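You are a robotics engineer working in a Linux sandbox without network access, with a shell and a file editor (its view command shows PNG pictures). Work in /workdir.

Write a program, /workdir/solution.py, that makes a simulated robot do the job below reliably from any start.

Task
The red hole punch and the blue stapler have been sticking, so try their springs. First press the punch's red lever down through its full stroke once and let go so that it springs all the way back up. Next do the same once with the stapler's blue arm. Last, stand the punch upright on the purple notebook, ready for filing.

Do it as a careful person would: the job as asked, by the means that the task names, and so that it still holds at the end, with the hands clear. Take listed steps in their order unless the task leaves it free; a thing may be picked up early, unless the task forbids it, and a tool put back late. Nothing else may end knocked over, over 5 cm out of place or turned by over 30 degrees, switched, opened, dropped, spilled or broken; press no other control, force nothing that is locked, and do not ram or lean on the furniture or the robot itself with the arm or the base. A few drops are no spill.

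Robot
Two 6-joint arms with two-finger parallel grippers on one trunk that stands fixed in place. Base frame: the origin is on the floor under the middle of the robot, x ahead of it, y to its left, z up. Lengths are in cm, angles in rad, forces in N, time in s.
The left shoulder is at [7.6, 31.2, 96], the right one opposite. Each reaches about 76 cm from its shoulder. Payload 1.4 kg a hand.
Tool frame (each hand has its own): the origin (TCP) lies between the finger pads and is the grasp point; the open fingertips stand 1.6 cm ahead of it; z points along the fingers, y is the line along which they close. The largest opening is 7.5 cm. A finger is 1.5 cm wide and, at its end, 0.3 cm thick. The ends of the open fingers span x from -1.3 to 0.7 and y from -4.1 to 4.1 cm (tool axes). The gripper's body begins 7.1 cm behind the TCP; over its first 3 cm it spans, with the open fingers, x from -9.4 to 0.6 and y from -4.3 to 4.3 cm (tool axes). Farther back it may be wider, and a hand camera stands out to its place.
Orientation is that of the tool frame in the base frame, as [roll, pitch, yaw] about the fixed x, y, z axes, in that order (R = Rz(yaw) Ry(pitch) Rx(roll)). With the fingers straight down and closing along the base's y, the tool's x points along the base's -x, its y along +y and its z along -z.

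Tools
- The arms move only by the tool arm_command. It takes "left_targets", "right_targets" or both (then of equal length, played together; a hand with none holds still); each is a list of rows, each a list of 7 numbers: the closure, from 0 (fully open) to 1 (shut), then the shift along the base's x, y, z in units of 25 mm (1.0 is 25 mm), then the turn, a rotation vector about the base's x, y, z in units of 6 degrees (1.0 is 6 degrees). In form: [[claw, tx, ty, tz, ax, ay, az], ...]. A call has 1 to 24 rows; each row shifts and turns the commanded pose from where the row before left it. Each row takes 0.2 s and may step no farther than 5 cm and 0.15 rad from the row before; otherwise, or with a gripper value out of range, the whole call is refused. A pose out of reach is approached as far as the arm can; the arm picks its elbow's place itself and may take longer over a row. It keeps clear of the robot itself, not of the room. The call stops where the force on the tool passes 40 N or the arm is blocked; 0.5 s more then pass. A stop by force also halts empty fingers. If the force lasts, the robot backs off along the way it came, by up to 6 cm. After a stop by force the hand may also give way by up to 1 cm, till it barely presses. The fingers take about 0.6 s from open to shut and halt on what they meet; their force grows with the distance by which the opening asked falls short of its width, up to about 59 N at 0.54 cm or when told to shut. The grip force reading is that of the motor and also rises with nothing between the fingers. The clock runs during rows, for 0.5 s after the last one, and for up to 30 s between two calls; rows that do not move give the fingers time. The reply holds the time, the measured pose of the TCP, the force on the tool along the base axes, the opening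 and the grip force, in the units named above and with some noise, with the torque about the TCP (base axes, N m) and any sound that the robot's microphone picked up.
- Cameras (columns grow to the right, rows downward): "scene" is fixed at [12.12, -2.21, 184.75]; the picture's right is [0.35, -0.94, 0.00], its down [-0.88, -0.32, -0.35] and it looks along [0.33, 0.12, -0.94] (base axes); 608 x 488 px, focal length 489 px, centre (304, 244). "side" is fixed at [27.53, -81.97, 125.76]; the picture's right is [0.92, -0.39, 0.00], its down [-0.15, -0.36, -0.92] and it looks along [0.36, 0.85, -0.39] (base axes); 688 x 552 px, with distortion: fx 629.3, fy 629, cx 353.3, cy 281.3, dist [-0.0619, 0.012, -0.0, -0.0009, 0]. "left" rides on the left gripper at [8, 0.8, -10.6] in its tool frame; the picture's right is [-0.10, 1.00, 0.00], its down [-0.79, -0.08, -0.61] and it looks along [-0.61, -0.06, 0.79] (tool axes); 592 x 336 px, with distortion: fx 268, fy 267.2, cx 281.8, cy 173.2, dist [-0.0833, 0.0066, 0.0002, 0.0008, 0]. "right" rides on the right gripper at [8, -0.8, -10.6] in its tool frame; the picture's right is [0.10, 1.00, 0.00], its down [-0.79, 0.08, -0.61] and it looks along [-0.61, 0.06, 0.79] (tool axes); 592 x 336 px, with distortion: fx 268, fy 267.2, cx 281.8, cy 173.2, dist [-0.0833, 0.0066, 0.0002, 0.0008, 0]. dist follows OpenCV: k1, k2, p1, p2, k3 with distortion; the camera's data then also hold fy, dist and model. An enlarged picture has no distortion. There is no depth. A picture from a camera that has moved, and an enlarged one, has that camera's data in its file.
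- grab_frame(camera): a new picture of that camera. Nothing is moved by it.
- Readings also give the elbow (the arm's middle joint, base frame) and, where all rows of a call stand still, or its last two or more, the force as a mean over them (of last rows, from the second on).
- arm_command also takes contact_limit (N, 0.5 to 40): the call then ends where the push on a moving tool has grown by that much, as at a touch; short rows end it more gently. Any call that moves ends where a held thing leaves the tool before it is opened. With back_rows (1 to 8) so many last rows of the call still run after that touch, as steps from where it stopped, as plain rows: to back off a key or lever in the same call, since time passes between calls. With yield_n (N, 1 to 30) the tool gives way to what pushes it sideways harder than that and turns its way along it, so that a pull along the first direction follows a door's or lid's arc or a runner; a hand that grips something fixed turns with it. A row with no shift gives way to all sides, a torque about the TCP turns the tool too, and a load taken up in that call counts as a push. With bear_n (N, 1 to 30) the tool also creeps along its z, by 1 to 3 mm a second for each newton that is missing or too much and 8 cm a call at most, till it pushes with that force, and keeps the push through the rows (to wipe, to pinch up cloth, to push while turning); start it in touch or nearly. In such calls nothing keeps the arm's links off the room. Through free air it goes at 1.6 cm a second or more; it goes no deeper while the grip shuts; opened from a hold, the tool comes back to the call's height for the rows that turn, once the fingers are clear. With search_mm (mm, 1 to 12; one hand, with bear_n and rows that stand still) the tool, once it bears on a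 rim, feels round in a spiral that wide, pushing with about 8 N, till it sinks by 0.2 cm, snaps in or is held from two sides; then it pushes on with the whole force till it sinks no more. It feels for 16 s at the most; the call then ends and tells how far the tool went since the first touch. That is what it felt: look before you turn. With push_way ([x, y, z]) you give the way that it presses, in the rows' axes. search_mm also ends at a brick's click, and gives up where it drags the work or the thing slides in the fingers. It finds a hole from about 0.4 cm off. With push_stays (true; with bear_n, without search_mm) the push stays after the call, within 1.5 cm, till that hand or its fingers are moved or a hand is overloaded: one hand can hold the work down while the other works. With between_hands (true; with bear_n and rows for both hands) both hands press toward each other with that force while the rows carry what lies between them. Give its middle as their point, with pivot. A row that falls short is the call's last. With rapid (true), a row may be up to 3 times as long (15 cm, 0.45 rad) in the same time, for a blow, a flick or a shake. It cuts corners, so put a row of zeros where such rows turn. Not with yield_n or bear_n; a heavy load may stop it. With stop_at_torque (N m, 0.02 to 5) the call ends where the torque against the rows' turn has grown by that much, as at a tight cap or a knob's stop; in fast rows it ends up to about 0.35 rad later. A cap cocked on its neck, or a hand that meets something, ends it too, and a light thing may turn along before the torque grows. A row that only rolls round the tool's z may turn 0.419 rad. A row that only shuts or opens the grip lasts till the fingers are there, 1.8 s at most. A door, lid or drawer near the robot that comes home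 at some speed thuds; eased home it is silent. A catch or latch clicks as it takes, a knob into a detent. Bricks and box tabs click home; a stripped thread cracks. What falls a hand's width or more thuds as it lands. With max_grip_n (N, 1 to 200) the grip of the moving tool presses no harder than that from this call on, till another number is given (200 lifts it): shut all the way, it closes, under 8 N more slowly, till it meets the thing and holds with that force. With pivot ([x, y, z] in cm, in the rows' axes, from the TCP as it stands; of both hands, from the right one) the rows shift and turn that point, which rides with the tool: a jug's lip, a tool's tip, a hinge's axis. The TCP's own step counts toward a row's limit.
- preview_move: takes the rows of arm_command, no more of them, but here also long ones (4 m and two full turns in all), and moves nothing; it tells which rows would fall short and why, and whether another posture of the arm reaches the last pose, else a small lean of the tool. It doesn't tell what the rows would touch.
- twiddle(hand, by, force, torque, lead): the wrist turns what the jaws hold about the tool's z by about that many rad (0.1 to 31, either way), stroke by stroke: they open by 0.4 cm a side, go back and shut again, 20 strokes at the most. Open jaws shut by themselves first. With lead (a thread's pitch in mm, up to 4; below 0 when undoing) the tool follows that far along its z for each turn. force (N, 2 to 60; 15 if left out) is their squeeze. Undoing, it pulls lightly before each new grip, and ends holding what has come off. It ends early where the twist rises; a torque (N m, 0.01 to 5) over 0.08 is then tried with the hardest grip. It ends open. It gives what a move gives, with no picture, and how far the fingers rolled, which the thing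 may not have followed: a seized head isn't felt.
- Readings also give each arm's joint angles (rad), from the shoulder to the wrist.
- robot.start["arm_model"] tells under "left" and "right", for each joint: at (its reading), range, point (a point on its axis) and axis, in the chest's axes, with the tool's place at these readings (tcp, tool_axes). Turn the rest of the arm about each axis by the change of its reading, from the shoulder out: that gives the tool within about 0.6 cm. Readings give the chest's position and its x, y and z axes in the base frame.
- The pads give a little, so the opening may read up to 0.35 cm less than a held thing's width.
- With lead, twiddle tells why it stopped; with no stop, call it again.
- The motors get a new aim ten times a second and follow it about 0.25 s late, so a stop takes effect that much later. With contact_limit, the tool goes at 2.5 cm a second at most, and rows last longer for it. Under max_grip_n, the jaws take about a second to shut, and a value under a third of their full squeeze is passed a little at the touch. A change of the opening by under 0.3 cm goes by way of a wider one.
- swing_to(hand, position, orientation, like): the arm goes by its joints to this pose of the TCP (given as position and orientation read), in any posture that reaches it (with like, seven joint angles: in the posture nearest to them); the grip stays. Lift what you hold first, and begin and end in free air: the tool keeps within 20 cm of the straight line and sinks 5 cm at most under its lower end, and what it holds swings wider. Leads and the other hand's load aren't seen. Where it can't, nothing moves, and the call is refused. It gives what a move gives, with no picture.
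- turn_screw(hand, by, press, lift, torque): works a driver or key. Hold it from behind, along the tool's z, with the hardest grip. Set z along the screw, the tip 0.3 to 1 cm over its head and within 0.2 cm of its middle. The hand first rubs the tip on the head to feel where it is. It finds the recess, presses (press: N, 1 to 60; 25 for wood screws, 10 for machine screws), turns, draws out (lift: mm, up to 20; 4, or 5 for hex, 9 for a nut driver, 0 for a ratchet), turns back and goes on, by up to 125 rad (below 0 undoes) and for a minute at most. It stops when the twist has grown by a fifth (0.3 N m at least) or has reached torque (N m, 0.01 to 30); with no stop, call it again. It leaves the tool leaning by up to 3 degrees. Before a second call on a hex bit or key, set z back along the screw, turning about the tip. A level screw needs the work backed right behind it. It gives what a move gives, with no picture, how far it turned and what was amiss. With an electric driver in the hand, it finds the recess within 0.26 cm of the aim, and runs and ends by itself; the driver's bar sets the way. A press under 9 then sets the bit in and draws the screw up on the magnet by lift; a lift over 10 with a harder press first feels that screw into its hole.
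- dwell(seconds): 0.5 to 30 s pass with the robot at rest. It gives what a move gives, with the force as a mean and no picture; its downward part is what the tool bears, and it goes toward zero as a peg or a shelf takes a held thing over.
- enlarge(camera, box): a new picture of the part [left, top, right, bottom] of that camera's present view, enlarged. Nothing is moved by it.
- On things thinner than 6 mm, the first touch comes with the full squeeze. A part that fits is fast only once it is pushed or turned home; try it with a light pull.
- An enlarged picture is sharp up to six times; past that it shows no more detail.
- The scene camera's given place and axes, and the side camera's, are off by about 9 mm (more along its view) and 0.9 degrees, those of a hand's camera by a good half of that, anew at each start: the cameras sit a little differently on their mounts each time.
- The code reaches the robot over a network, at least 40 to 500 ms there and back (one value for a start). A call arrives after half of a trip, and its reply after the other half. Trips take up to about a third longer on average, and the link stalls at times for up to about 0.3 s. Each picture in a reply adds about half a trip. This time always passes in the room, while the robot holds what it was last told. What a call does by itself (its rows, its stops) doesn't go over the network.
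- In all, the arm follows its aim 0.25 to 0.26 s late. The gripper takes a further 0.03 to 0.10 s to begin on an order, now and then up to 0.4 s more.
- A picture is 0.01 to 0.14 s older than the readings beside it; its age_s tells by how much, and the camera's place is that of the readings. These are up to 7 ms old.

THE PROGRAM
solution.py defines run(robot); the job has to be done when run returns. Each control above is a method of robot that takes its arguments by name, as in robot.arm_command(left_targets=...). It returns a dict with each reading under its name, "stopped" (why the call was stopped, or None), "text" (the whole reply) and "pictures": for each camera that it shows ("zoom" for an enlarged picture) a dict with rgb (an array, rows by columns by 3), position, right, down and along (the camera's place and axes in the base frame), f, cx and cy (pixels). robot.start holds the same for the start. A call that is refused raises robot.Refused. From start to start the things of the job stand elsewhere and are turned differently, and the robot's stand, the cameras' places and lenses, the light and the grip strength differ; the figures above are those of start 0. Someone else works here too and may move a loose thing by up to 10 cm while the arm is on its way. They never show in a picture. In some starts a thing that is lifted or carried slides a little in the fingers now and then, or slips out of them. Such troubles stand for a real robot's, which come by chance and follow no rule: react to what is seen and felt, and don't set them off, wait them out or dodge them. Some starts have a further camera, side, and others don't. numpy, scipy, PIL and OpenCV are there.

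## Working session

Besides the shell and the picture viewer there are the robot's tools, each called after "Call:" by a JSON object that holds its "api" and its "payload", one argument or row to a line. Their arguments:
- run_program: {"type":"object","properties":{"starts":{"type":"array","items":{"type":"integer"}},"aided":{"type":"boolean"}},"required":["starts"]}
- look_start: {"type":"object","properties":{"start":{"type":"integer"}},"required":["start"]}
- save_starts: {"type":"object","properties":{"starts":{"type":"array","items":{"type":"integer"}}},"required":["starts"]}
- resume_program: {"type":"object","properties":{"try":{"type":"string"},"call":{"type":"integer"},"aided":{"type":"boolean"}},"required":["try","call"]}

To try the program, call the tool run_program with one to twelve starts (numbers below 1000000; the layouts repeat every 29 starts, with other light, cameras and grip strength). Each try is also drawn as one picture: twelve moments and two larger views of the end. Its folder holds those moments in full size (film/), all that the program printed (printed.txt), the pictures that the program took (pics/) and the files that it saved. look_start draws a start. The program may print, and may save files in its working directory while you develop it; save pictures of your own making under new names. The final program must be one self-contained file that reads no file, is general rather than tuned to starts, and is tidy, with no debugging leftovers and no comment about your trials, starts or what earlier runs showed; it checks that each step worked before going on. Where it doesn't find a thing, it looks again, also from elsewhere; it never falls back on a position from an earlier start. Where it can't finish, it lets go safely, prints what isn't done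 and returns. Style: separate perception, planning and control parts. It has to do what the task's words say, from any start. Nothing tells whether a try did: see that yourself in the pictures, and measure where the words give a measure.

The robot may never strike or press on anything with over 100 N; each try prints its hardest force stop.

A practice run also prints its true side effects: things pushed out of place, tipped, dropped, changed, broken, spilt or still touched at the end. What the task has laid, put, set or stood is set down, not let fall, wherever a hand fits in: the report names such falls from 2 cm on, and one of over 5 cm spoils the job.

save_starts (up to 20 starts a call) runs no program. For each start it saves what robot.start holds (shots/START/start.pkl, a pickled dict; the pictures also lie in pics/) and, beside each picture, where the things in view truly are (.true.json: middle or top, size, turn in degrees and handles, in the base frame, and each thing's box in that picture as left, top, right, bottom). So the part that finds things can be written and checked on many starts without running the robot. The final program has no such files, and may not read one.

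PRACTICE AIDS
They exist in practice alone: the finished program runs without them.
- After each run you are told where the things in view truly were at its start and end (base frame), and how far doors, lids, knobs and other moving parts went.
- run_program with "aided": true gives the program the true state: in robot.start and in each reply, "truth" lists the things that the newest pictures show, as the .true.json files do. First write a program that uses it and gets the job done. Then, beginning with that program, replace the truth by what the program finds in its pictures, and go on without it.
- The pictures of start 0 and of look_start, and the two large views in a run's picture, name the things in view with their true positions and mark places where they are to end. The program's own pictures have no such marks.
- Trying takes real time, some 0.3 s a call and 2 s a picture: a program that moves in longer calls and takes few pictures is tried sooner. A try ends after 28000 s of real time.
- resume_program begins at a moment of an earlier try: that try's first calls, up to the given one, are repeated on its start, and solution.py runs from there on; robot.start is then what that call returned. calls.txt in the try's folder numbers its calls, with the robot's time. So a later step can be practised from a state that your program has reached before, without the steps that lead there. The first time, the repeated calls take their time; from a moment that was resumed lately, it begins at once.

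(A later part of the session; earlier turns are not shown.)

```bash
cd /workdir && cat src/d_control.py
```

```text
# ============================================================================ control

ROW_SHIFT, ROW_TURN, MOST_ROWS = 2.5, 6 * DEG, 24
SAFE_HEIGHT = TOP_HEIGHT + 18
HELD_WIDTHS = (0.3, 1.6)
BLOCKED_FORCE = 28.0
FULL_SQUEEZE, WEDGE_SQUEEZE = 200, 15


def after_rows(start, rows):
    """Where these rows of arm_command lead from a pose."""
    rotation = start[:3, :3]
    for row in rows:
        rotation = turn_by(row[4:] * ROW_TURN) @ rotation
    return pose(rotation, start[:3, 3] + rows[:, 1:4].sum(0) * ROW_SHIFT)


class Rig:
    """The robot and its newest readings."""

    def __init__(self, robot):
        self.robot, self.readings = robot, dict(robot.start)

    def call(self, control, **arguments):
        try:
            reply = getattr(self.robot, control)(**arguments)
        except self.robot.Refused as refusal:
            raise Setback(f"{control} was refused: {refusal}") from None
        self.readings.update(reply)
        for side in SIDES:
            if f"{side}_mean force" in reply:
                self.readings[f"{side}_wrist_force"] = reply[f"{side}_mean force"]
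        return reply

    def picture(self, camera):
        return self.call("grab_frame", camera=camera)["pictures"][camera]

    def enlarged(self, camera, view, point, radius):
        """A closer picture of what lies round a point of this view."""
        size = np.array(view.hidden.shape[::-1])
        half = radius * view.pixels_per_cm(point)
        middle = np.clip(view.project(point), half, size - half)
        box = np.r_[middle - half, middle + half].round().astype(int).tolist()
        return self.call("enlarge", camera=camera, box=box)["pictures"]["zoom"]


class Arm:
    """One arm with its gripper and camera. Its joints are soft, so moves go by the readings."""

    def __init__(self, rig, side):
        self.rig, self.side = rig, side
        self.kinematics = Kinematics(rig.readings, side)
        self.command = self.pose
        self.closure = 0.0
        self.skew = np.zeros(3)
        self.mount = np.zeros(3)
        self.open_views = [View(rig.readings["pictures"][side], self.pose, FULL_OPENING)]
        self.parked = False

    def reading(self, name):
        return np.array(self.rig.readings[f"{self.side}_{name}"])

    @property
    def pose(self):
        return pose(Rotation.from_euler("xyz", self.reading("orientation")).as_matrix(), self.reading("position"))

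    @property
    def tip(self):
        return apply(self.pose, FINGERTIP)

    @property
    def opening(self):
        return float(self.reading("gripper_width"))

    @property
    def force(self):
        return self.reading("wrist_force")

    @property
    def holds(self):
        return self.closure == 1 and HELD_WIDTHS[0] < self.opening < HELD_WIDTHS[1]

    def look(self):
        """A view from the hand's camera; open fingers in it also tell how the camera is mounted."""
        picture = self.rig.picture(self.side)
        if self.opening > FULL_OPENING - 0.1:
            self.open_views.append(View(picture, self.pose, FULL_OPENING))
            mount = mount_shift(self.open_views)
            self.mount = self.mount if mount is None else mount
        return View(picture, self.pose, self.opening, self.mount)

    def rows(self, shift, rotation=np.zeros(3), pace=3.0):
        count = int(np.ceil(max(np.linalg.norm(shift) / pace, np.linalg.norm(rotation) / 0.14, 1)))
        return [[self.closure, *(shift / count / ROW_SHIFT), *(rotation / count / ROW_TURN)]] * count

    def play(self, rows, **options):
        """Play the rows, and tell whether all were played: an arm that stalls under little force leaves the rest.

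        A stall resets the command to where the hand then is, and a load drags the hand on down from there.
        """
        self.parked = False
        for targets in np.split(np.array(rows, float), range(len(rows) - MOST_ROWS, 0, -MOST_ROWS)[::-1]):
            expected = after_rows(self.pose, targets)
            stopped = self.rig.call("arm_command", **{f"{self.side}_targets": targets.tolist()}, **options)["stopped"]
            self.command = self.pose if stopped else after_rows(self.command, targets)
            if stopped and "blocked" in stopped and np.linalg.norm(self.force) < BLOCKED_FORCE:
                self.command = expected if self.holds else self.pose
                return False
            if stopped:
                raise Setback(f"the {self.side} arm stopped: {stopped}")
        return True

    def trace(self, stations, pace):
        return self.play([row for leg in zip(stations, stations[1:]) for row in self.rows(*gap(*leg), pace)])

    def steer(self, commands, pace=3.0):
        """Lead the command itself through these poses, whatever the readings are."""
        return self.trace([self.command, *commands], pace)

    def nudge(self, shift, pace=3.0):
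        """Shift the command, and rest long enough for a steady force reading."""
        self.play(self.rows(np.asarray(shift, float), pace=pace) + self.rows(np.zeros(3)) * 2)

    def corrected(self, goal):
        """The reading at which the hand truly has this pose."""
        return pose(turn_by(-self.skew) @ goal[:3, :3], goal[:3, 3])

    def follow(self, goals, pace=3.0):
        """Lead the hand from where it is through these poses."""
        return self.trace([self.pose, *map(self.corrected, goals)], pace)

    def move(self, goal, within=0.35, pace=3.0):
        """Go straight to a pose, and make up for what friction and sag leave over, as far as a load allows."""
        for _ in range(6):
            if not self.follow([goal], pace) and self.holds:
                return
            shift, rotation = gap(self.pose, self.corrected(goal))
            if np.linalg.norm(shift) < within and np.linalg.norm(rotation) < within / 8:
                return
            if np.linalg.norm(self.force) > BLOCKED_FORCE:
                break
        if np.linalg.norm(shift) > within + 1.0:
            raise Setback(f"the {self.side} hand did not get where it was sent")

    def swing(self, goal):
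        """Go by the joints to a pose in free air."""
        self.parked, self.skew = False, np.zeros(3)
        angles = self.kinematics.solve(goal[None])[0][0]
        stopped = self.rig.call("swing_to", hand=self.side, position=goal[:3, 3].tolist(),
                                orientation=Rotation.from_matrix(goal[:3, :3]).as_euler("xyz").tolist(),
                                like=np.insert(angles, 2, 0).tolist())["stopped"]
        self.command = self.pose if stopped else goal
        if stopped:
            raise Setback(f"the {self.side} arm stopped: {stopped}")

    def set_opening(self, opening, stages=1, squeeze=FULL_SQUEEZE):
        rows = []
        for self.closure in np.linspace(self.closure, 1 - opening / FULL_OPENING, stages + 1)[1:]:
            rows += self.rows(np.zeros(3))
        self.play(rows + self.rows(np.zeros(3)) * 2, max_grip_n=squeeze)

    def rise(self, height):
        """Go straight up to at least this height, however hard the hand was pressing."""
        for _ in range(4):
            missing = height - self.pose[2, 3]
            if missing > 0:
                self.nudge((missing + 1.5 + max(self.pose[2, 3] - self.command[2, 3], 0)) * Z)

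    def park(self, back=0.0):
        """Take the hand out of the way, and out of the scene camera's view of the top."""
        if not self.parked or back:
            self.rise(SAFE_HEIGHT - 3)
            place = np.array([22 - back, np.sign(self.kinematics.points[0, 1]) * (52 + back), TOP_HEIGHT + 20])
            self.swing(pose(pointing(self.kinematics.bearing(place), 75 * DEG), place))
            if self.closure:
                self.set_opening(FULL_OPENING)
            self.parked = True

    def touch(self, point):
        """Creep down till the fingertips are about to meet this point, keeping right above it."""
        for _ in range(14):
            miss = point - self.tip
            if miss[2] > -0.9:
                return
            aiming = np.linalg.norm(miss[:2]) > 0.2 - 0.2 * miss[2]
            self.nudge([*np.clip(0.7 * miss[:2], -0.8, 0.8), -0.2 if aiming else -0.8])
            if self.force[2] > 7:
                break
        raise Setback(f"the {self.side} hand met something on its way down")

    def bear_down(self, least, most):
        """Push down harder and harder till the fingertips stand still under the full force, yielding at each step."""
        rotation, force = self.pose[:3, :3], least
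        for _ in range(30):
            before = self.tip
            if not self.steer([self.kinematics.pushing(pose(rotation, before - rotation @ FINGERTIP), force)]):
                raise Setback(f"the {self.side} arm stalled in its push")
            yield
            sunk = before[2] - self.tip[2]
            if force >= most and sunk < 0.12:
                return
            force = min(force + (2.5 if sunk < 0.3 else 1.0), most)

    def lower(self):
        """Lower what the hand holds till something takes its weight, and ease the arm."""
        sinking, stalls = False, 0
        for _ in range(35):
            before = self.pose[2, 3]
            self.nudge(-0.8 * Z)
            stalls = stalls + 1 if before - self.pose[2, 3] < 0.3 else 0
            sinking |= before - self.pose[2, 3] > 0.55
            if stalls > 1 and sinking or stalls and self.command[2, 3] < self.pose[2, 3] - 0.5:
                break
        self.steer([shifted(self.pose, -0.3 * Z)], pace=1.0)

    def let_go(self, opening):
        """Open slowly, keep the fingers level with what they held, and draw them back off it."""
        rest, self.skew = shifted(self.pose, -0.3 * Z), np.zeros(3)
        self.set_opening(opening, stages=5)
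        with suppress(Setback):
            self.move(rest, within=0.45, pace=1.0)
        back = -rest[:3, 2]
        back[2] = max(back[2], 0.25)
        self.follow([shifted(rest, 4.5 * back), shifted(rest, STANDOFF * back + 2 * Z)], pace=1.5)
```

```bash
cd /workdir && cat src/e_task.py
```

```text
# ============================================================================ the job

ATTEMPTS = 6


class Job:
    """The steps of the job, each with its looks before and its checks after."""

    def __init__(self, robot):
        self.rig = Rig(robot)
        self.arms = {side: Arm(self.rig, side) for side in SIDES}
        self.fixed_cameras = [name for name in ("scene", "side") if name in robot.start["pictures"]]
        self.grasps = lever_grasps()
        self.offsets = []
        self.scene = None
        self.setbacks = 0
        self.dice = np.random.default_rng(0)

    # ---------------------------------------------------------------- looking

    def park(self, back=0.0):
        for arm in self.arms.values():
            arm.park(back)

    def viewpoints(self):
        """Views of the top, as (fixed camera or None, view), from one place after another."""
        for back in (0.0, 8.0):
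            self.park(back)
            for camera in self.fixed_cameras:
                yield camera, View(self.rig.picture(camera))
        for arm in self.arms.values():
            arm.swing(pose(pointing(0, 65 * DEG), (36, 0.6 * arm.kinematics.points[0, 1], TOP_HEIGHT + 22)))
            view = arm.look()
            arm.park()
            yield None, view

    def survey(self, focus):
        """Find the three things afresh, the one in focus from an enlarged picture."""
        found, overview = {}, None
        for camera, view in self.viewpoints():
            overview = view if camera == "scene" else overview
            for shape in (shape for shape in THINGS if shape not in found):
                clear = view.without(found[PUNCH]) if shape is NOTEBOOK and PUNCH in found else view
                rough = spot(clear, shape)
                if rough is None:
                    continue
                if camera and shape is focus:
                    clear = View(self.rig.enlarged(camera, view, rough.position + 3 * Z, 14))
                thing = locate(clear, rough)
                if thing.match > GOOD_MATCH:
                    found[shape] = thing
            if len(found) == len(THINGS):
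                self.scene = Scene(overview, list(found.values()))
                self.scene.offset = np.median(self.offsets, 0) if self.offsets else np.zeros(3)
                return self.scene
        raise GiveUp("cannot find the " + " or the ".join(shape.name for shape in THINGS if shape not in found))

    def sight(self, arm, thing, doubt=CLOSE_DOUBT):
        """The thing as the hand's camera shows it; a setback if it is not about where expected."""
        found = Outline(arm.look(), thing.shape, thing.position).fit(replace(thing, skew=arm.skew), doubt)
        if found.match < FAIR_MATCH:
            raise Setback(f"the {thing.shape.name} is not to be seen where it was")
        if (np.linalg.norm(found.position - thing.position) > 1.5 + doubt.place
                or abs(wrap(found.yaw - thing.yaw)) > 15 * DEG):
            raise Setback(f"the {thing.shape.name} has been moved")
        arm.skew = found.skew
        return found

    def first_sight(self, arm, shape):
        """The first close look at a thing, which also tells how far off the scene camera is."""
        found = self.sight(arm, self.scene[shape], FIRST_DOUBT)
        self.offsets.append((found.position - self.scene.things[shape].position) * (1, 1, 0))
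        return found

    def plan(self, choose, failure):
        """What the planner chooses; the more setbacks a step has met, the more its choice varies."""
        kinematics = {side: arm.kinematics for side, arm in self.arms.items()}
        whim = partial(self.dice.uniform, 0, 1.5 * max(self.setbacks - 1, 0))
        chosen = choose(Planner(kinematics, self.grasps, self.scene, whim))
        if chosen is None:
            raise Setback(failure)
        return chosen

    # ---------------------------------------------------------------- pressing

    def lever_share(self, arm, thing):
        """How much of its stroke the lever is seen to be down."""
        outline, stroke = Outline(arm.look(), thing.shape, thing.position), thing.shape.stroke
        fits = [outline.fit(replace(thing, angle=angle, skew=arm.skew), CLOSE_DOUBT._replace(lever=stroke / 3))
                for angle in (0, stroke)]
        return min(fits, key=lambda fit: fit.cost).angle / stroke

    def stroke(self, arm, thing):
        """Push the lever to its stop. A push that may have got there is never given a second time."""
        shape, arrived = thing.shape, False
        bottom = apply(thing.pose @ shape.swing(shape.stroke), shape.button)
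        try:
            for least, most in ((4, shape.press_force), (shape.press_force, shape.press_force + 6)):
                for _ in arm.bear_down(least, most):
                    off = arm.tip - bottom
                    if off[2] < -1.3 or np.linalg.norm(off[:2]) > 2.2:
                        raise Setback(f"the fingers came off the {shape.name}")
                    arrived |= off[2] < 0.4 and arm.force[2] > 0.6 * shape.press_force
                if self.lever_share(arm, thing) > 0.75:
                    return
            raise Setback(f"the {shape.name} did not give way")
        except Setback:
            if not arrived:
                raise

    def press(self, shape):
        """Press a lever through its stroke once, and let go."""
        thing = self.survey(shape)[shape]
        side, rotation = self.plan(lambda planner: planner.press(shape), f"cannot reach the {shape.name}")
        arm = self.arms[side]
        arm.swing(lookout(thing, rotation))
        thing = self.first_sight(arm, shape)
        arm.set_opening(0)
        ready = pose(rotation, apply(thing.pose, shape.button) + 3.5 * Z - rotation @ FINGERTIP)
        arm.move(ready, within=1.2)
        thing = self.sight(arm, thing)
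        try:
            arm.touch(apply(thing.pose, shape.button))
            self.sight(arm, thing)
            self.stroke(arm, thing)
        finally:
            with suppress(Setback):
                arm.steer([arm.corrected(shifted(ready, 1.5 * Z))], pace=2.0)
        with suppress(Setback):
            arm.move(lookout(thing, rotation), within=2.0)
            arm.set_opening(FULL_OPENING)
        if all(self.lever_share(arm, thing) > 0.5 for _ in range(3)):
            raise GiveUp(f"the {shape.name} does not spring back")

    # ---------------------------------------------------------------- moving the punch

    def approach(self, arm, grasp):
        """Bring the open fingers to just before the lever's edge, by sight."""
        arm.swing(self.scene[PUNCH].pose @ grasp.hover)
        punch = self.first_sight(arm, PUNCH)
        arm.set_opening(grasp.opening)
        for distance, within in ((STANDOFF, 0.8), (3.8, 0.4)):
            arm.move(punch.pose @ grasp.backed(distance), within)
            punch = self.sight(arm, punch)
        return punch

    @staticmethod
    def check_hold(arm):
        if not arm.holds:
            raise Setback("the punch is not in the fingers")

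    def pick_up(self, arm, grasp, entry, raised):
        """Pinch the lever and raise the punch off the top. A light pinch lets a wedged lever turn flat first."""
        arm.move(entry, pace=1.2)
        arm.set_opening(0, *((1, WEDGE_SQUEEZE) if grasp.wedged else (3, FULL_SQUEEZE)))
        if arm.opening > HELD_WIDTHS[0]:
            arm.steer([shifted(arm.command, gap(entry, raised)[0] + LOAD_SAG * Z)], pace=1.0 if grasp.wedged else 1.5)
            arm.set_opening(0)
        self.check_hold(arm)

    def travel(self, arm, way):
        """Take the punch along these hand poses without a pause, for it could sag onto something in one."""
        for _ in range(3):
            nearest = np.argmin(np.linalg.norm((way - arm.pose)[:, :2, 3], axis=1))
            if nearest == len(way) - 1 or arm.follow(way[nearest:], pace=3.5):
                break
        self.check_hold(arm)
        if np.linalg.norm((way[-1] - arm.pose)[:2, 3]) > 5:
            raise Setback(f"the {arm.side} hand did not get where it was sent")

    @staticmethod
    def measure_hold(arm, view, grasp):
        """The held punch in the hand's view, and the grasp as it now is."""
        load = find_held(view, arm.pose @ np.linalg.inv(grasp.held))
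        if load.match > GOOD_MATCH:
            seen = view.pose @ np.linalg.inv(view.skewed(load.skew)) @ load.pose
            grasp = replace(grasp, held=np.linalg.inv(seen) @ arm.pose)
        return load, grasp

    def set_down(self, arm, grasp, goal):
        """From above the goal, see how the punch hangs and where the notebook is, and set the punch down."""
        carry_height = arm.pose[2, 3]
        for _ in range(3):
            view = arm.look()
            load, held = self.measure_hold(arm, view, grasp)
            expected = replace(self.scene[NOTEBOOK], skew=arm.skew)
            book = find_near(view.without(load), expected) if expected.covers(goal[:3, 3]) else None
            if book is None:
                break
            shift = book.position - expected.position
            if np.linalg.norm(shift[:2]) < 3.0:
                arm.skew, goal = book.skew, shifted(goal, shift)
                break
            self.scene[NOTEBOOK] = replace(book, position=book.position - shift[2] * Z)
            goal = self.plan(lambda planner: planner.best_place(arm.side, grasp)[1], "cannot reach the notebook")
            above = goal @ grasp.held
            arm.move(shifted(above, (carry_height - above[2, 3]) * Z), within=1.0, pace=2.0)
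        arm.move(shifted(goal @ held.held, 5.0 * Z), within=1.0, pace=2.0)
        self.check_hold(arm)
        arm.lower()

    def carry(self, move):
        """Pinch the lever, lift the punch, take it along its way and set it down."""
        arm, grasp = self.arms[move.side], move.grasp
        punch = self.approach(arm, grasp)
        entry = punch.pose @ grasp.entry
        raised, top = punch.pose @ np.linalg.inv(self.scene[PUNCH].pose) @ move.way[:2]
        way, opening = np.array([top, *move.way[2:]]), grasp.opening
        try:
            self.pick_up(arm, grasp, entry, raised)
            arm.move(top, within=1.0, pace=2.0)
            self.travel(arm, way)
            self.set_down(arm, grasp, move.goal)
            opening = RELEASE_OPENING
        except Setback:
            if arm.holds:
                self.put_back(arm, grasp, way[::-1], raised, entry)
            raise
        finally:
            arm.let_go(opening)

    def put_back(self, arm, grasp, way, raised, entry):
        """Take the held punch back the way it came, and set it down where it stood."""
        with suppress(Setback):
            self.travel(arm, way)
            arm.move(shifted(raised, 3 * Z), within=1.0, pace=2.0)
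        arm.lower()
        if grasp.wedged and np.linalg.norm(gap(arm.pose, entry)[0]) < 9:
            arm.set_opening(0, squeeze=WEDGE_SQUEEZE)
            arm.steer([arm.corrected(entry)], pace=1.0)
            arm.set_opening(grasp.opening, stages=5, squeeze=WEDGE_SQUEEZE)

    def shove(self, push):
        """Turn the punch where it stands, with the shut fingers against a corner of its base."""
        arm, punch = self.arms[push.side], self.scene[PUNCH]
        arm.swing(lookout(punch, (punch.pose @ push.way[0])[:3, :3]))
        punch = self.first_sight(arm, PUNCH)
        arm.set_opening(0)
        for height, within in ((HOVER, 1.0), (3.5, 0.5)):
            arm.move(shifted(punch.pose @ push.way[0], height * Z), within)
            punch = self.sight(arm, punch)
        way = punch.pose @ push.way
        try:
            arm.move(way[0], pace=1.2)
            for station in way[1:]:
                arm.move(station, within=0.6, pace=0.8)
        finally:
            arm.steer([shifted(arm.corrected(way[-2]), height * Z) for height in (1, HOVER)], pace=1.5)

    def shelved(self):
        """Whether the punch stands on the notebook."""
        scene = self.survey(PUNCH)
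        return scene[NOTEBOOK].covers(scene[PUNCH].footprint(-0.6), margin=1.0).all()

    def shelve(self):
        """Bring the punch onto the notebook, in as many moves as its place and facing call for."""
        for _ in range(ATTEMPTS):
            if self.shelved():
                return
            move = self.plan(lambda planner: planner.transfer() or planner.push(), "cannot get at the punch")
            (self.shove if isinstance(move, Push) else self.carry)(move)
        raise Setback("the punch is not on the notebook yet")

    def persist(self, step, *arguments):
        """Do a step, trying anew after each setback."""
        for self.setbacks in range(ATTEMPTS):
            try:
                return step(*arguments)
            except Setback as setback:
                if self.setbacks == ATTEMPTS - 1:
                    raise GiveUp(str(setback)) from None
                print(f"Trying again: {setback}")


def run(robot):
    job = Job(robot)
    steps = [("press the punch's lever", job.press, PUNCH), ("press the stapler's arm", job.press, STAPLER),
             ("stand the punch on the notebook", job.shelve)]
    for index, (_, *step) in enumerate(steps):
        try:
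            job.persist(*step)
        except GiveUp as reason:
            with suppress(Setback):
                job.park()
            print(f"Not done ({reason}): " + "; ".join(name for name, *_ in steps[index:]))
            return
    print("Done.")
```

```bash
cd /workdir && cat dev/build.sh && cat dev/dbg.py && cat dev/x3.py && cat dev/t_yaws.py && cat dev/sum.py && ls dev runs | head -150
```

```text
#!/bin/sh
cd /workdir; cat src/*.py > dev/sol.py; cp dev/sol.py solution.py; for f in "$@"; do cat $f >> solution.py; done


# ---- development hooks
import pickle, traceback
np.set_printoptions(precision=2, suppress=True, linewidth=220)
_D = {'n': 0, 'fits': [], 'truth': {}, 'scenes': [], 'start': None}
def log(*a):
    with open('log.txt', 'a') as f: print(*a, file=f)
_print = print
def print(*a, **k):
    _print(*a, **k)
    if 'file' not in k: _print('>>>', *a, file=open('log.txt', 'a'))
def _tr():
    T = _D['truth']; o = []
    if 'hole punch' in T: t = T['hole punch']; o.append(f"P{t['centre']} y{t['yaw']:.0f} t{t['tilt']}")
    if 'hole punch' in T and 'hole punch lever' in T and T['hole punch']['tilt']:
        l = T['hole punch lever']; v = np.array(l['centre']) - T['hole punch']['centre']; a = np.array(l['axis']); f = np.array([-a[1], a[0], 0])
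        o.append(f"(far_down {np.degrees(np.arctan2(v @ f, v[2]) - np.arctan2(-1.03, 3.9)):.0f} side {np.degrees(np.arcsin(a[2])):.0f})")
    for n in ('hole punch lever', 'stapler arm'):
        if n in T: o.append(str(T[n]['now']))
    return ' '.join(o)
_call = Rig.call
def call(self, control, **kw):
    _D['n'] += 1
    r = _call(self, control, **kw)
    _D['truth'].update({t['name']: t for t in r.get('truth', [])})
    if r.get('pictures'): _D['pic'] = list(r['pictures'].values())[0]
    if control in ('arm_command', 'swing_to'):
        sd = kw.get('hand') or ('left' if 'left_targets' in kw else 'right')
        d = np.sum(kw[sd + '_targets'], 0)[1:4] * 2.5 if control == 'arm_command' else 'swing'
        _D.setdefault('moves', []).append((_D['n'], control, sd, kw, {k[len(sd) + 1:]: v for k, v in r.items() if k.startswith(sd)}, r['stopped']))
        log(' ', _D['n'], sd[0], d, '->', np.array(r[sd + '_position']), 'F', np.array(r.get(sd + '_mean force', r[sd + '_wrist_force'])).round(1), 'w', r[sd + '_gripper_width'], f'sl{np.degrees(np.arcsin(-Rotation.from_euler("xyz", r[sd + "_orientation"]).as_matrix()[2, 2])):.0f}', _tr(), (r['stopped'] or '')[28:90])
    return r
Rig.call = call
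_vinit = View.__init__
def vinit(self, picture, tool=None, opening=0.0, shift=(0, 0, 0)):
    _vinit(self, picture, tool, opening, shift); self.args = (picture, tool, opening, np.array(shift))
View.__init__ = vinit
def _true(sh):
    T = _D['truth']
    try:
        if sh is PUNCH: t = T['hole punch']; return np.r_[t['centre'][:2], t['foot_top_z'][0]], t['yaw']
        if sh is STAPLER:
            t = T['stapler arm']; a = np.array(t['axis']); y = np.array([-a[1], a[0], 0]); return np.r_[(np.array(t['pivot']) - 5.9 * y)[:2], 80], np.degrees(np.arctan2(a[1], a[0]))
        t = T['notebook']; return np.r_[t['centre'][:2], 80], t['yaw']
    except KeyError: return None
_fit = Outline.fit
def fit(self, guess, spread):
    f = _fit(self, guess, spread)
    if self.view.tool is not None:
        t = _true(f.shape)
        log('FIT', _D['n'], f.shape.name, f.position, f'yaw {f.yaw/DEG:.1f} ang {f.angle/DEG:.1f} skew', f.skew / DEG, f'm {f.match:.2f} c {f.cost:.0f} mount', self.view.args[3], 'd', f.position - guess.position, *(('ERR', f.position - t[0], round(wrap(f.yaw - t[1] * DEG) / DEG, 1)) if t else ()))
        _D['fits'].append(dict(n=_D['n'], name=f.shape.name, guess=(guess.position, guess.yaw, guess.angle, guess.skew), spread=tuple(spread), found=(f.position, f.yaw, f.angle, f.skew), true=t, truth=dict(_D['truth'])))
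    return f
Outline.fit = fit
_look = Arm.look
def look(self):
    v = _look(self); _D.setdefault('views', {})[_D['n']] = v.args; return v
Arm.look = look
_survey = Job.survey
def survey(self, *a):
    s = _survey(self, *a)
    log('SURVEY', _D['n'], *[f'{sh.name} {s[sh].position} y{s[sh].yaw/DEG:.0f} m{s[sh].match:.2f};' for sh in s.things], 'off', s.offset, 'front', s.front)
    return s
Job.survey = survey
_sinit = Scene.__init__
def sinit(self, view, things):
    _sinit(self, view, things); _D['scenes'].append((view.args[0], [(t.shape.name, t.position, t.yaw) for t in things], dict(_D['truth'])))
Scene.__init__ = sinit
def gname(g):
    a = g.held[:3, 0] * np.sign(g.held[2, 1]); return f"d{np.degrees(np.arctan2(-a[1],-a[0])):.0f}/m{g.steepness/DEG:.0f}/{'u' if g.held[2,1]>0 else 'n'}"
_plan = Job.plan
def plan(self, *a):
    t = _plan(self, *a)
    if isinstance(t, Transfer):
        g = t.goal; log('PLAN', t.side, gname(t.grasp), 'final' if g[2, 3] > 81 else 'aside', g[:3, 3], f'yaw {np.degrees(np.arctan2(g[1,0],g[0,0])):.0f} h {t.way[-1][2,3]-86.7:.1f}')
    elif isinstance(t, Push): log('PLAN push', t.side, *apply(t.way, [FINGERTIP])[[0, -1], 0], t.way[0][:3, 2])
    elif isinstance(t, np.ndarray): log('PLAN new goal', t[:3, 3])
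    else: log('PLAN', t[0], f'slope {np.degrees(np.arcsin(-t[1][2,2])):.0f} y_z {t[1][2,1]:.2f}')
    return t
Job.plan = plan
_run = run
def run(robot):
    _D['truth'].update({t['name']: t for t in robot.start.get('truth', [])})
    _D['start'] = {k: v for k, v in robot.start.items()}
    try: _run(robot)
    except Exception as e: log(traceback.format_exc()); _print("CRASH", repr(e))
    finally: _D.pop('pic', None); pickle.dump(_D, open('dump.pkl', 'wb'))

_transfer = Planner.transfer
def transfer(self):
    _D['forced'] = _D.get('forced', 0) + 1
    return None if _D['forced'] <= 2 else _transfer(self)
Planner.transfer = transfer
Job.press = lambda self, shape: None
import sys; sys.path.insert(0,'dev')
from t_plan import *
for i in map(int,sys.argv[1:]):
    K,S=scene_of(i); p=S.things[PUNCH]; print('start',i,S[PUNCH].position,'book',S[NOTEBOOK].position,'stapler',S[STAPLER].position)
    for b in (-180,-160,-140,-120,-100,120,140,160):
        S.things[PUNCH]=replace(p,yaw=(b-90)*DEG); print('  ',b,chain(K,S),flush=True)
"""sum.py RUN... : short account of aided runs"""
import sys,re,pickle,glob
for pat in sys.argv[1:]:
  for d in sorted(glob.glob(f'/workdir/runs/{pat}*'),key=lambda s:int(s.split('start')[1])):
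    L=open(d+'/log.txt').read().splitlines(); out=[]; prev=[0,0]; peak=[None,None]; tilt=0; fz=[0,0]
    for l in L:
        if l.startswith('PLAN'): out.append(re.sub(r'\s+',' ',l[5:]).replace('slope ','s').replace('y_z ',''))
        elif l.startswith('>>>'): out.append(l[:110])
        elif l.startswith('Trace'): out.append('CRASH')
        m=re.match(r'\s+(\d+) [lr] .* F \[\s*(\S+)\s+(\S+)\s+(\S+)\s*\] w .* t(\d+)(?: \(.*?\))? *(\S*) *(\S*)(.*)',l)
        if m:
            try: a=[float(m[6]),float(m[7])]
            except ValueError: a=[0,0]
            for k,full in enumerate((16,9)):
                if a[k]>0.3*full:
                    if peak[k] is None or a[k]>peak[k][0]: peak[k]=(a[k],float(m[4]),m[1])
                    fz[k]=max(fz[k],float(m[4]))
                elif peak[k]: out.append(f"{'PS'[k]}{peak[k][0]}@{peak[k][1]}N/{fz[k]}#{peak[k][2]}"); peak[k]=None; fz[k]=0
            t=int(m[5])
            if t>=12: tilt=max(tilt,t)
            elif tilt: out.append(f'tilt{tilt}#{m[1]}'); tilt=0
            if 'block' in l: out.append(f'BLOCK#{m[1]}')
    print(d.split('/')[-1],' | '.join(out))
dev:
build.sh
dbg.py
exp1.py
exp2.py
exp3.py
exp4.py
feas.py
fitgeo.py
fitgeo2.py
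lg.sh
lib0.py
m.py
m1.png
m2.png
montage.py
mp.png
ms.png
only_survey.py
ov.py
refit.py
res.py
sol.py
src_v1
src_v2
src_v3
sub.py
sum.py
t1.py
t_block.py
t_block2.py
t_block3.py
t_book.py
t_edge.py
t_final.py
t_hand.py
t_k.py
t_map.py
t_perc.py
t_plan.py
t_press.py
t_refit.py
t_route.py
t_stiff.py
t_why.py
t_yaws.py
tips.py
tips2.py
x1.py
x2.py
x3.py
x4.py

runs:
002_start1
002_start9
003_start0
003_start13
003_start14
003_start3
003_start6
003_start8
004_start13
005_start13
006_start1
006_start2
007_start2
007_start4
008_start0
008_start1
008_start10
008_start12
008_start13
008_start2
008_start3
008_start4
008_start5
008_start6
008_start7
008_start8
009_start13
010_start13
011_start13
011_start4
012_start12
013_start2
014_start2
015_start0
015_start1
015_start3
015_start5
015_start6
015_start7
016_start3
017_start3
018_start2
019_start1
020_start2
021_start2
022_start0
022_start1
022_start10
022_start12
022_start3
022_start7
023_start10
023_start2
024_start10
```

```bash
cd /workdir && sh dev/build.sh dev/dbg.py && cp -r src dev/src_v4 && python3 -c "import solution"
```

```text
(no output)
```

Call:
{"api": "run_program", "payload": {
  "starts": [33,34,35,37,38,40,42,43],
  "aided": true
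}}

```text
start 33: the program ran to its end; ended at 128 s after 91 calls; force stops 0; side effects: none; picture: runs/025_start33/film.png
truly, at the start (base frame, cm): hole punch lever middle [56.3, 24.2, 85.8], turned to -0.0 degrees (shut 0.0, open 16.0); stapler arm middle [59.1, 10.0, 84.1], turned to -0.0 degrees (shut 0.0, open 9.0); hole punch middle [56.1, 25.2, 81.9], turned 10.0 degrees; notebook middle [58.5, -21.6, 80.6], turned 106.0 degrees; sponge middle [58.7, -40.0, 81.6]; mug middle [60.7, -3.0, 84.7], turned 150.0 degrees; spray bottle middle [76.7, -38.0, 93.5], turned -90.0 degrees; spray bottle trigger middle [76.7, -34.3, 102.5], turned to -0.0 degrees (shut 0.0, open 20.0); tumbler middle [78.7, -10.0, 84.6], turned 0.0 degrees
truly, at the end (base frame, cm): hole punch lever middle [57.6, -21.7, 87.1], turned to -0.0 degrees (shut 0.0, open 16.0); stapler arm middle [59.1, 10.0, 84.1], turned to -0.0 degrees (shut 0.0, open 9.0); hole punch middle [58.5, -21.4, 83.2], turned -73.0 degrees; notebook middle [58.5, -21.6, 80.6], turned 106.0 degrees; sponge middle [58.7, -40.0, 81.6]
truly, parts that move: hole punch lever turns from 0 (shut) to 16 (open) degrees: -0 at the start, -0 to 16 on the way, -0 at the end; stapler arm turns from 0 (shut) to 9 (open) degrees: -0 at the start, -0 to 9 on the way, -0 at the end; spray bottle trigger turns from 0 (shut) to 20 (open) degrees: -0 at the start, -0 to -0 on the way, -0 at the end; top sideboard drawer slides from 0 (shut) to 308 (open) mm: 0 at the start, 0 to 0 on the way, 0 at the end
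Done.

start 34: the program ran to its end; ended at 139 s after 91 calls; force stops 0; side effects: none; picture: runs/025_start34/film.png
truly, at the start (base frame, cm): hole punch lever middle [61.0, 32.4, 85.8], turned to -0.0 degrees (shut 0.0, open 16.0); stapler arm middle [64.1, 15.0, 84.1], turned to -0.0 degrees (shut 0.0, open 9.0); hole punch middle [61.5, 31.5, 81.9], turned -152.0 degrees; notebook middle [61.0, -16.8, 80.6], turned -79.0 degrees; sponge middle [63.7, -35.0, 81.6]; mug middle [65.7, 2.0, 84.7], turned 150.0 degrees; spray bottle middle [81.7, -33.0, 93.5], turned -90.0 degrees; spray bottle trigger middle [81.7, -29.3, 102.5], turned to -0.0 degrees (shut 0.0, open 20.0)
truly, at the end (base frame, cm): hole punch lever middle [61.0, -15.0, 87.1], turned to -0.0 degrees (shut 0.0, open 16.0); stapler arm middle [64.2, 15.0, 84.1], turned to -0.0 degrees (shut 0.0, open 9.0); hole punch middle [60.9, -16.0, 83.2], turned 175.0 degrees; notebook middle [61.0, -16.8, 80.6], turned -79.0 degrees
truly, parts that move: hole punch lever turns from 0 (shut) to 16 (open) degrees: -0 at the start, -0 to 16 on the way, -0 at the end; stapler arm turns from 0 (shut) to 9 (open) degrees: -0 at the start, -0 to 9 on the way, -0 at the end; spray bottle trigger turns from 0 (shut) to 20 (open) degrees: -0 at the start, -0 to -0 on the way, -0 at the end; top sideboard drawer slides from 0 (shut) to 308 (open) mm: 0 at the start, 0 to 0 on the way, 0 at the end
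Done.

start 35: the program ran to its end; ended at 111 s after 91 calls; force stops 0; side effects: none; picture: runs/025_start35/film.png
truly, at the start (base frame, cm): hole punch lever middle [52.0, 18.6, 85.8], turned to -0.0 degrees (shut 0.0, open 16.0); stapler arm middle [59.1, 5.0, 84.1], turned to -0.0 degrees (shut 0.0, open 9.0); hole punch middle [52.0, 19.6, 81.9], turned -1.0 degrees; notebook middle [59.6, -24.7, 80.6], turned 85.0 degrees; sponge middle [58.7, -45.0, 81.6]; mug middle [60.7, -8.0, 84.7], turned 150.0 degrees; spray bottle middle [76.7, -43.0, 93.5], turned -90.0 degrees; spray bottle trigger middle [76.7, -39.3, 102.5], turned to -0.0 degrees (shut 0.0, open 20.0); stapler middle [59.0, 5.0, 81.6], turned 0.0 degrees; tumbler middle [78.7, -15.0, 84.6], turned 0.0 degrees
truly, at the end (base frame, cm): hole punch lever middle [58.0, -25.5, 87.1], turned to -0.0 degrees (shut 0.0, open 16.0); stapler arm middle [59.1, 5.0, 84.1], turned to -0.0 degrees (shut 0.0, open 9.0); hole punch middle [59.0, -25.5, 83.2], turned -93.0 degrees; notebook middle [59.6, -24.7, 80.6], turned 85.0 degrees; sponge middle [58.7, -45.0, 81.6]
truly, parts that move: hole punch lever turns from 0 (shut) to 16 (open) degrees: -0 at the start, -0 to 16 on the way, -0 at the end; stapler arm turns from 0 (shut) to 9 (open) degrees: -0 at the start, -0 to 9 on the way, -0 at the end; spray bottle trigger turns from 0 (shut) to 20 (open) degrees: -0 at the start, -0 to -0 on the way, -0 at the end; top sideboard drawer slides from 0 (shut) to 308 (open) mm: 0 at the start, 0 to 0 on the way, 0 at the end
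Done.

start 37: the program ran to its end; ended at 166 s after 113 calls; force stops 0; side effects: none; picture: runs/025_start37/film.png
truly, at the start (base frame, cm): hole punch lever middle [62.5, 26.8, 85.8], turned to -0.0 degrees (shut 0.0, open 16.0); stapler arm middle [59.1, 10.0, 84.1], turned to -0.0 degrees (shut 0.0, open 9.0); hole punch middle [63.4, 27.3, 81.9], turned -61.0 degrees; notebook middle [55.2, -22.3, 80.6], turned 102.0 degrees; sponge middle [58.7, -40.0, 81.6]; mug middle [60.7, -3.0, 84.7], turned 150.0 degrees; spray bottle middle [76.7, -38.0, 93.5], turned -90.0 degrees; spray bottle trigger middle [76.7, -34.3, 102.5], turned to -0.0 degrees (shut 0.0, open 20.0); stapler middle [59.0, 10.0, 81.6], turned 0.0 degrees; tumbler middle [78.7, -10.0, 84.6], turned 0.0 degrees
truly, at the end (base frame, cm): hole punch lever middle [54.3, -21.8, 87.1], turned to -0.0 degrees (shut 0.0, open 16.0); stapler arm middle [59.1, 10.0, 84.1], turned to -0.0 degrees (shut 0.0, open 9.0); hole punch middle [55.2, -22.2, 83.2], turned -113.0 degrees; notebook middle [55.2, -22.3, 80.6], turned 102.0 degrees; sponge middle [58.7, -40.0, 81.6]
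truly, parts that move: hole punch lever turns from 0 (shut) to 16 (open) degrees: -0 at the start, -0 to 16 on the way, -0 at the end; stapler arm turns from 0 (shut) to 9 (open) degrees: -0 at the start, -0 to 9 on the way, -0 at the end; spray bottle trigger turns from 0 (shut) to 20 (open) degrees: -0 at the start, -0 to -0 on the way, -0 at the end; top sideboard drawer slides from 0 (shut) to 308 (open) mm: 0 at the start, 0 to 0 on the way, 0 at the end
Trying again: the fingers came off the hole punch
Done.

start 38: the program ran to its end; ended at 119 s after 93 calls; force stops 0; side effects: none; picture: runs/025_start38/film.png
truly, at the start (base frame, cm): hole punch lever middle [60.0, 26.5, 85.8], turned to -0.0 degrees (shut 0.0, open 16.0); stapler arm middle [64.1, 15.0, 84.1], turned to -0.0 degrees (shut 0.0, open 9.0); hole punch middle [60.9, 27.0, 81.9], turned -59.0 degrees; notebook middle [59.7, -18.8, 80.6], turned -83.0 degrees; sponge middle [63.7, -35.0, 81.6]; mug middle [65.7, 2.0, 84.7], turned 150.0 degrees; stapler middle [64.0, 15.0, 81.6], turned 0.0 degrees; spray bottle middle [81.7, -33.0, 93.5], turned -90.0 degrees; spray bottle trigger middle [81.7, -29.3, 102.5], turned to -0.0 degrees (shut 0.0, open 20.0)
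truly, at the end (base frame, cm): hole punch lever middle [58.4, -19.3, 87.1], turned to -0.0 degrees (shut 0.0, open 16.0); stapler arm middle [64.1, 15.0, 84.1], turned to -0.0 degrees (shut 0.0, open 9.0); hole punch middle [59.5, -19.5, 83.2], turned -101.0 degrees; notebook middle [59.7, -18.8, 80.6], turned -83.0 degrees
truly, parts that move: hole punch lever turns from 0 (shut) to 16 (open) degrees: -0 at the start, -0 to 16 on the way, -0 at the end; stapler arm turns from 0 (shut) to 9 (open) degrees: -0 at the start, -0 to 9 on the way, -0 at the end; spray bottle trigger turns from 0 (shut) to 20 (open) degrees: -0 at the start, -0 to -0 on the way, -0 at the end; top sideboard drawer slides from 0 (shut) to 308 (open) mm: 0 at the start, 0 to 0 on the way, 0 at the end
Done.

start 40: the program ran to its end; ended at 120 s after 89 calls; force stops 0; side effects: none; picture: runs/025_start40/film.png
truly, at the start (base frame, cm): hole punch lever middle [58.0, 25.2, 85.8], turned to -0.0 degrees (shut 0.0, open 16.0); stapler arm middle [64.1, 10.0, 84.1], turned to -0.0 degrees (shut 0.0, open 9.0); hole punch middle [59.0, 24.9, 81.9], turned -109.0 degrees; notebook middle [62.8, -21.2, 80.6], turned -90.0 degrees; sponge middle [63.7, -40.0, 81.6]; mug middle [65.7, -3.0, 84.7], turned 150.0 degrees; spray bottle middle [81.7, -38.0, 93.5], turned -90.0 degrees; spray bottle trigger middle [81.7, -34.3, 102.5], turned to -0.0 degrees (shut 0.0, open 20.0)
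truly, at the end (base frame, cm): hole punch lever middle [62.5, -20.1, 87.1], turned to -0.0 degrees (shut 0.0, open 16.0); stapler arm middle [64.1, 10.0, 84.1], turned to -0.0 degrees (shut 0.0, open 9.0); hole punch middle [63.4, -20.7, 83.2], turned -126.0 degrees; notebook middle [62.8, -21.2, 80.6], turned -90.0 degrees
truly, parts that move: hole punch lever turns from 0 (shut) to 16 (open) degrees: -0 at the start, -0 to 16 on the way, -0 at the end; stapler arm turns from 0 (shut) to 9 (open) degrees: -0 at the start, -0 to 9 on the way, -0 at the end; spray bottle trigger turns from 0 (shut) to 20 (open) degrees: -0 at the start, -0 to -0 on the way, -0 at the end; top sideboard drawer slides from 0 (shut) to 308 (open) mm: 0 at the start, 0 to 0 on the way, 0 at the end
Done.

start 42: the program ran to its end; ended at 116 s after 90 calls; force stops 0; side effects: none; picture: runs/025_start42/film.png
truly, at the start (base frame, cm): hole punch lever middle [53.3, 20.4, 85.8], turned to -0.0 degrees (shut 0.0, open 16.0); stapler arm middle [59.1, 10.0, 84.1], turned to -0.0 degrees (shut 0.0, open 9.0); hole punch middle [54.3, 20.7, 81.9], turned -71.0 degrees; notebook middle [58.6, -19.4, 80.6], turned -87.0 degrees; sponge middle [58.7, -40.0, 81.6]; mug middle [60.7, -3.0, 84.7], turned 150.0 degrees; spray bottle middle [76.7, -38.0, 93.5], turned -90.0 degrees; spray bottle trigger middle [76.7, -34.3, 102.5], turned to -0.0 degrees (shut 0.0, open 20.0); tumbler middle [78.7, -10.0, 84.6], turned 0.0 degrees
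truly, at the end (base frame, cm): hole punch lever middle [57.4, -19.2, 87.1], turned to -0.0 degrees (shut 0.0, open 16.0); stapler arm middle [59.1, 10.0, 84.1], turned to -0.0 degrees (shut 0.0, open 9.0); hole punch middle [58.3, -19.8, 83.2], turned -121.0 degrees; notebook middle [58.6, -19.4, 80.6], turned -86.0 degrees; sponge middle [58.7, -40.0, 81.6]
truly, parts that move: hole punch lever turns from 0 (shut) to 16 (open) degrees: -0 at the start, -0 to 16 on the way, -0 at the end; stapler arm turns from 0 (shut) to 9 (open) degrees: -0 at the start, -0 to 9 on the way, -0 at the end; spray bottle trigger turns from 0 (shut) to 20 (open) degrees: -0 at the start, -0 to -0 on the way, -0 at the end; top sideboard drawer slides from 0 (shut) to 308 (open) mm: 0 at the start, 0 to 0 on the way, 0 at the end
Done.

start 43: the program ran to its end; ended at 113 s after 89 calls; force stops 0; side effects: none; picture: runs/025_start43/film.png
truly, at the start (base frame, cm): hole punch lever middle [58.0, 27.6, 85.8], turned to -0.0 degrees (shut 0.0, open 16.0); stapler arm middle [59.1, 10.0, 84.1], turned to -0.0 degrees (shut 0.0, open 9.0); hole punch middle [58.4, 28.5, 81.9], turned -24.0 degrees; notebook middle [57.9, -20.7, 80.6], turned 92.0 degrees; sponge middle [58.7, -40.0, 81.6]; mug middle [60.7, -3.0, 84.7], turned 150.0 degrees; spray bottle middle [76.7, -38.0, 93.5], turned -90.0 degrees; spray bottle trigger middle [76.7, -34.3, 102.5], turned to -0.0 degrees (shut 0.0, open 20.0); tumbler middle [78.7, -10.0, 84.6], turned 0.0 degrees
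truly, at the end (base frame, cm): hole punch lever middle [56.6, -20.7, 87.1], turned to -0.0 degrees (shut 0.0, open 16.0); stapler arm middle [59.1, 10.0, 84.1], turned to -0.0 degrees (shut 0.0, open 9.0); hole punch middle [57.7, -20.6, 83.2], turned -81.0 degrees; notebook middle [57.9, -20.7, 80.6], turned 92.0 degrees; sponge middle [58.7, -40.0, 81.6]
truly, parts that move: hole punch lever turns from 0 (shut) to 16 (open) degrees: -0 at the start, -0 to 16 on the way, -0 at the end; stapler arm turns from 0 (shut) to 9 (open) degrees: -0 at the start, -0 to 9 on the way, -0 at the end; spray bottle trigger turns from 0 (shut) to 20 (open) degrees: -0 at the start, -0 to -0 on the way, -0 at the end; top sideboard drawer slides from 0 (shut) to 308 (open) mm: 0 at the start, 0 to 0 on the way, 0 at the end
Done.
```

```bash
cd /workdir && python3 dev/sum.py 025
```

```text
025_start33 left s70 0.00 | P16.0@17.1N/19.0#22 | left s65 0.00 | S9.0@6.6N/11.2#45 | right d-44/m10/n final [ 58.69 -21.39 81.32] yaw -70 h 16.3 | tilt13#69 | BLOCK#70 | >>> Done.
025_start34 left s60 0.00 | P16.0@15.8N/19.1#23 | left s55 0.00 | S9.0@5.9N/11.0#47 | left d59/m10/n final [ 61.86 -16.6 81.33] yaw 170 h 16.3 | tilt16#71 | >>> Done.
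025_start35 left s70 0.00 | P16.0@17.0N/17.6#22 | left s60 0.00 | S9.0@6.0N/10.6#44 | right d-29/m10/n final [ 59.73 -25.12 81.33] yaw -90 h 16.4 | tilt13#69 | tilt12#73 | >>> Done.
025_start37 left s60 0.00 | >>> Trying again: the fingers came off the hole punch | left s60 0.00 | P16.0@17.0N/17.2#43 | left s65 0.00 | S9.0@6.9N/12.9#67 | left d-15/m0/u final [ 55.99 -20.83 81.26] yaw -110 h 16.3 | >>> Done.
025_start38 left s65 0.00 | P16.0@15.0N/17.5#23 | left s60 0.00 | S9.0@6.2N/12.6#48 | left d-15/m0/u final [ 59.5 -19.33 81.33] yaw -100 h 16.4 | >>> Done.
025_start40 left s65 0.00 | P16.0@13.4N/17.1#22 | left s55 0.00 | S9.0@5.7N/10.5#46 | left d0/m0/n final [ 63.2 -20.88 81.28] yaw -130 h 16.4 | >>> Done.
025_start42 left s75 0.00 | P16.0@12.0N/18.4#21 | left s65 0.00 | S9.0@6.1N/11.5#45 | right d0/m0/n final [ 59.32 -18.74 81.28] yaw -120 h 16.4 | >>> Done.
025_start43 left s65 0.00 | P16.0@16.9N/16.9#23 | left s65 0.00 | S9.0@5.6N/11.7#44 | left d-44/m10/u final [ 57.19 -19.63 81.27] yaw -80 h 16.2 | tilt16#69 | >>> Done.
```

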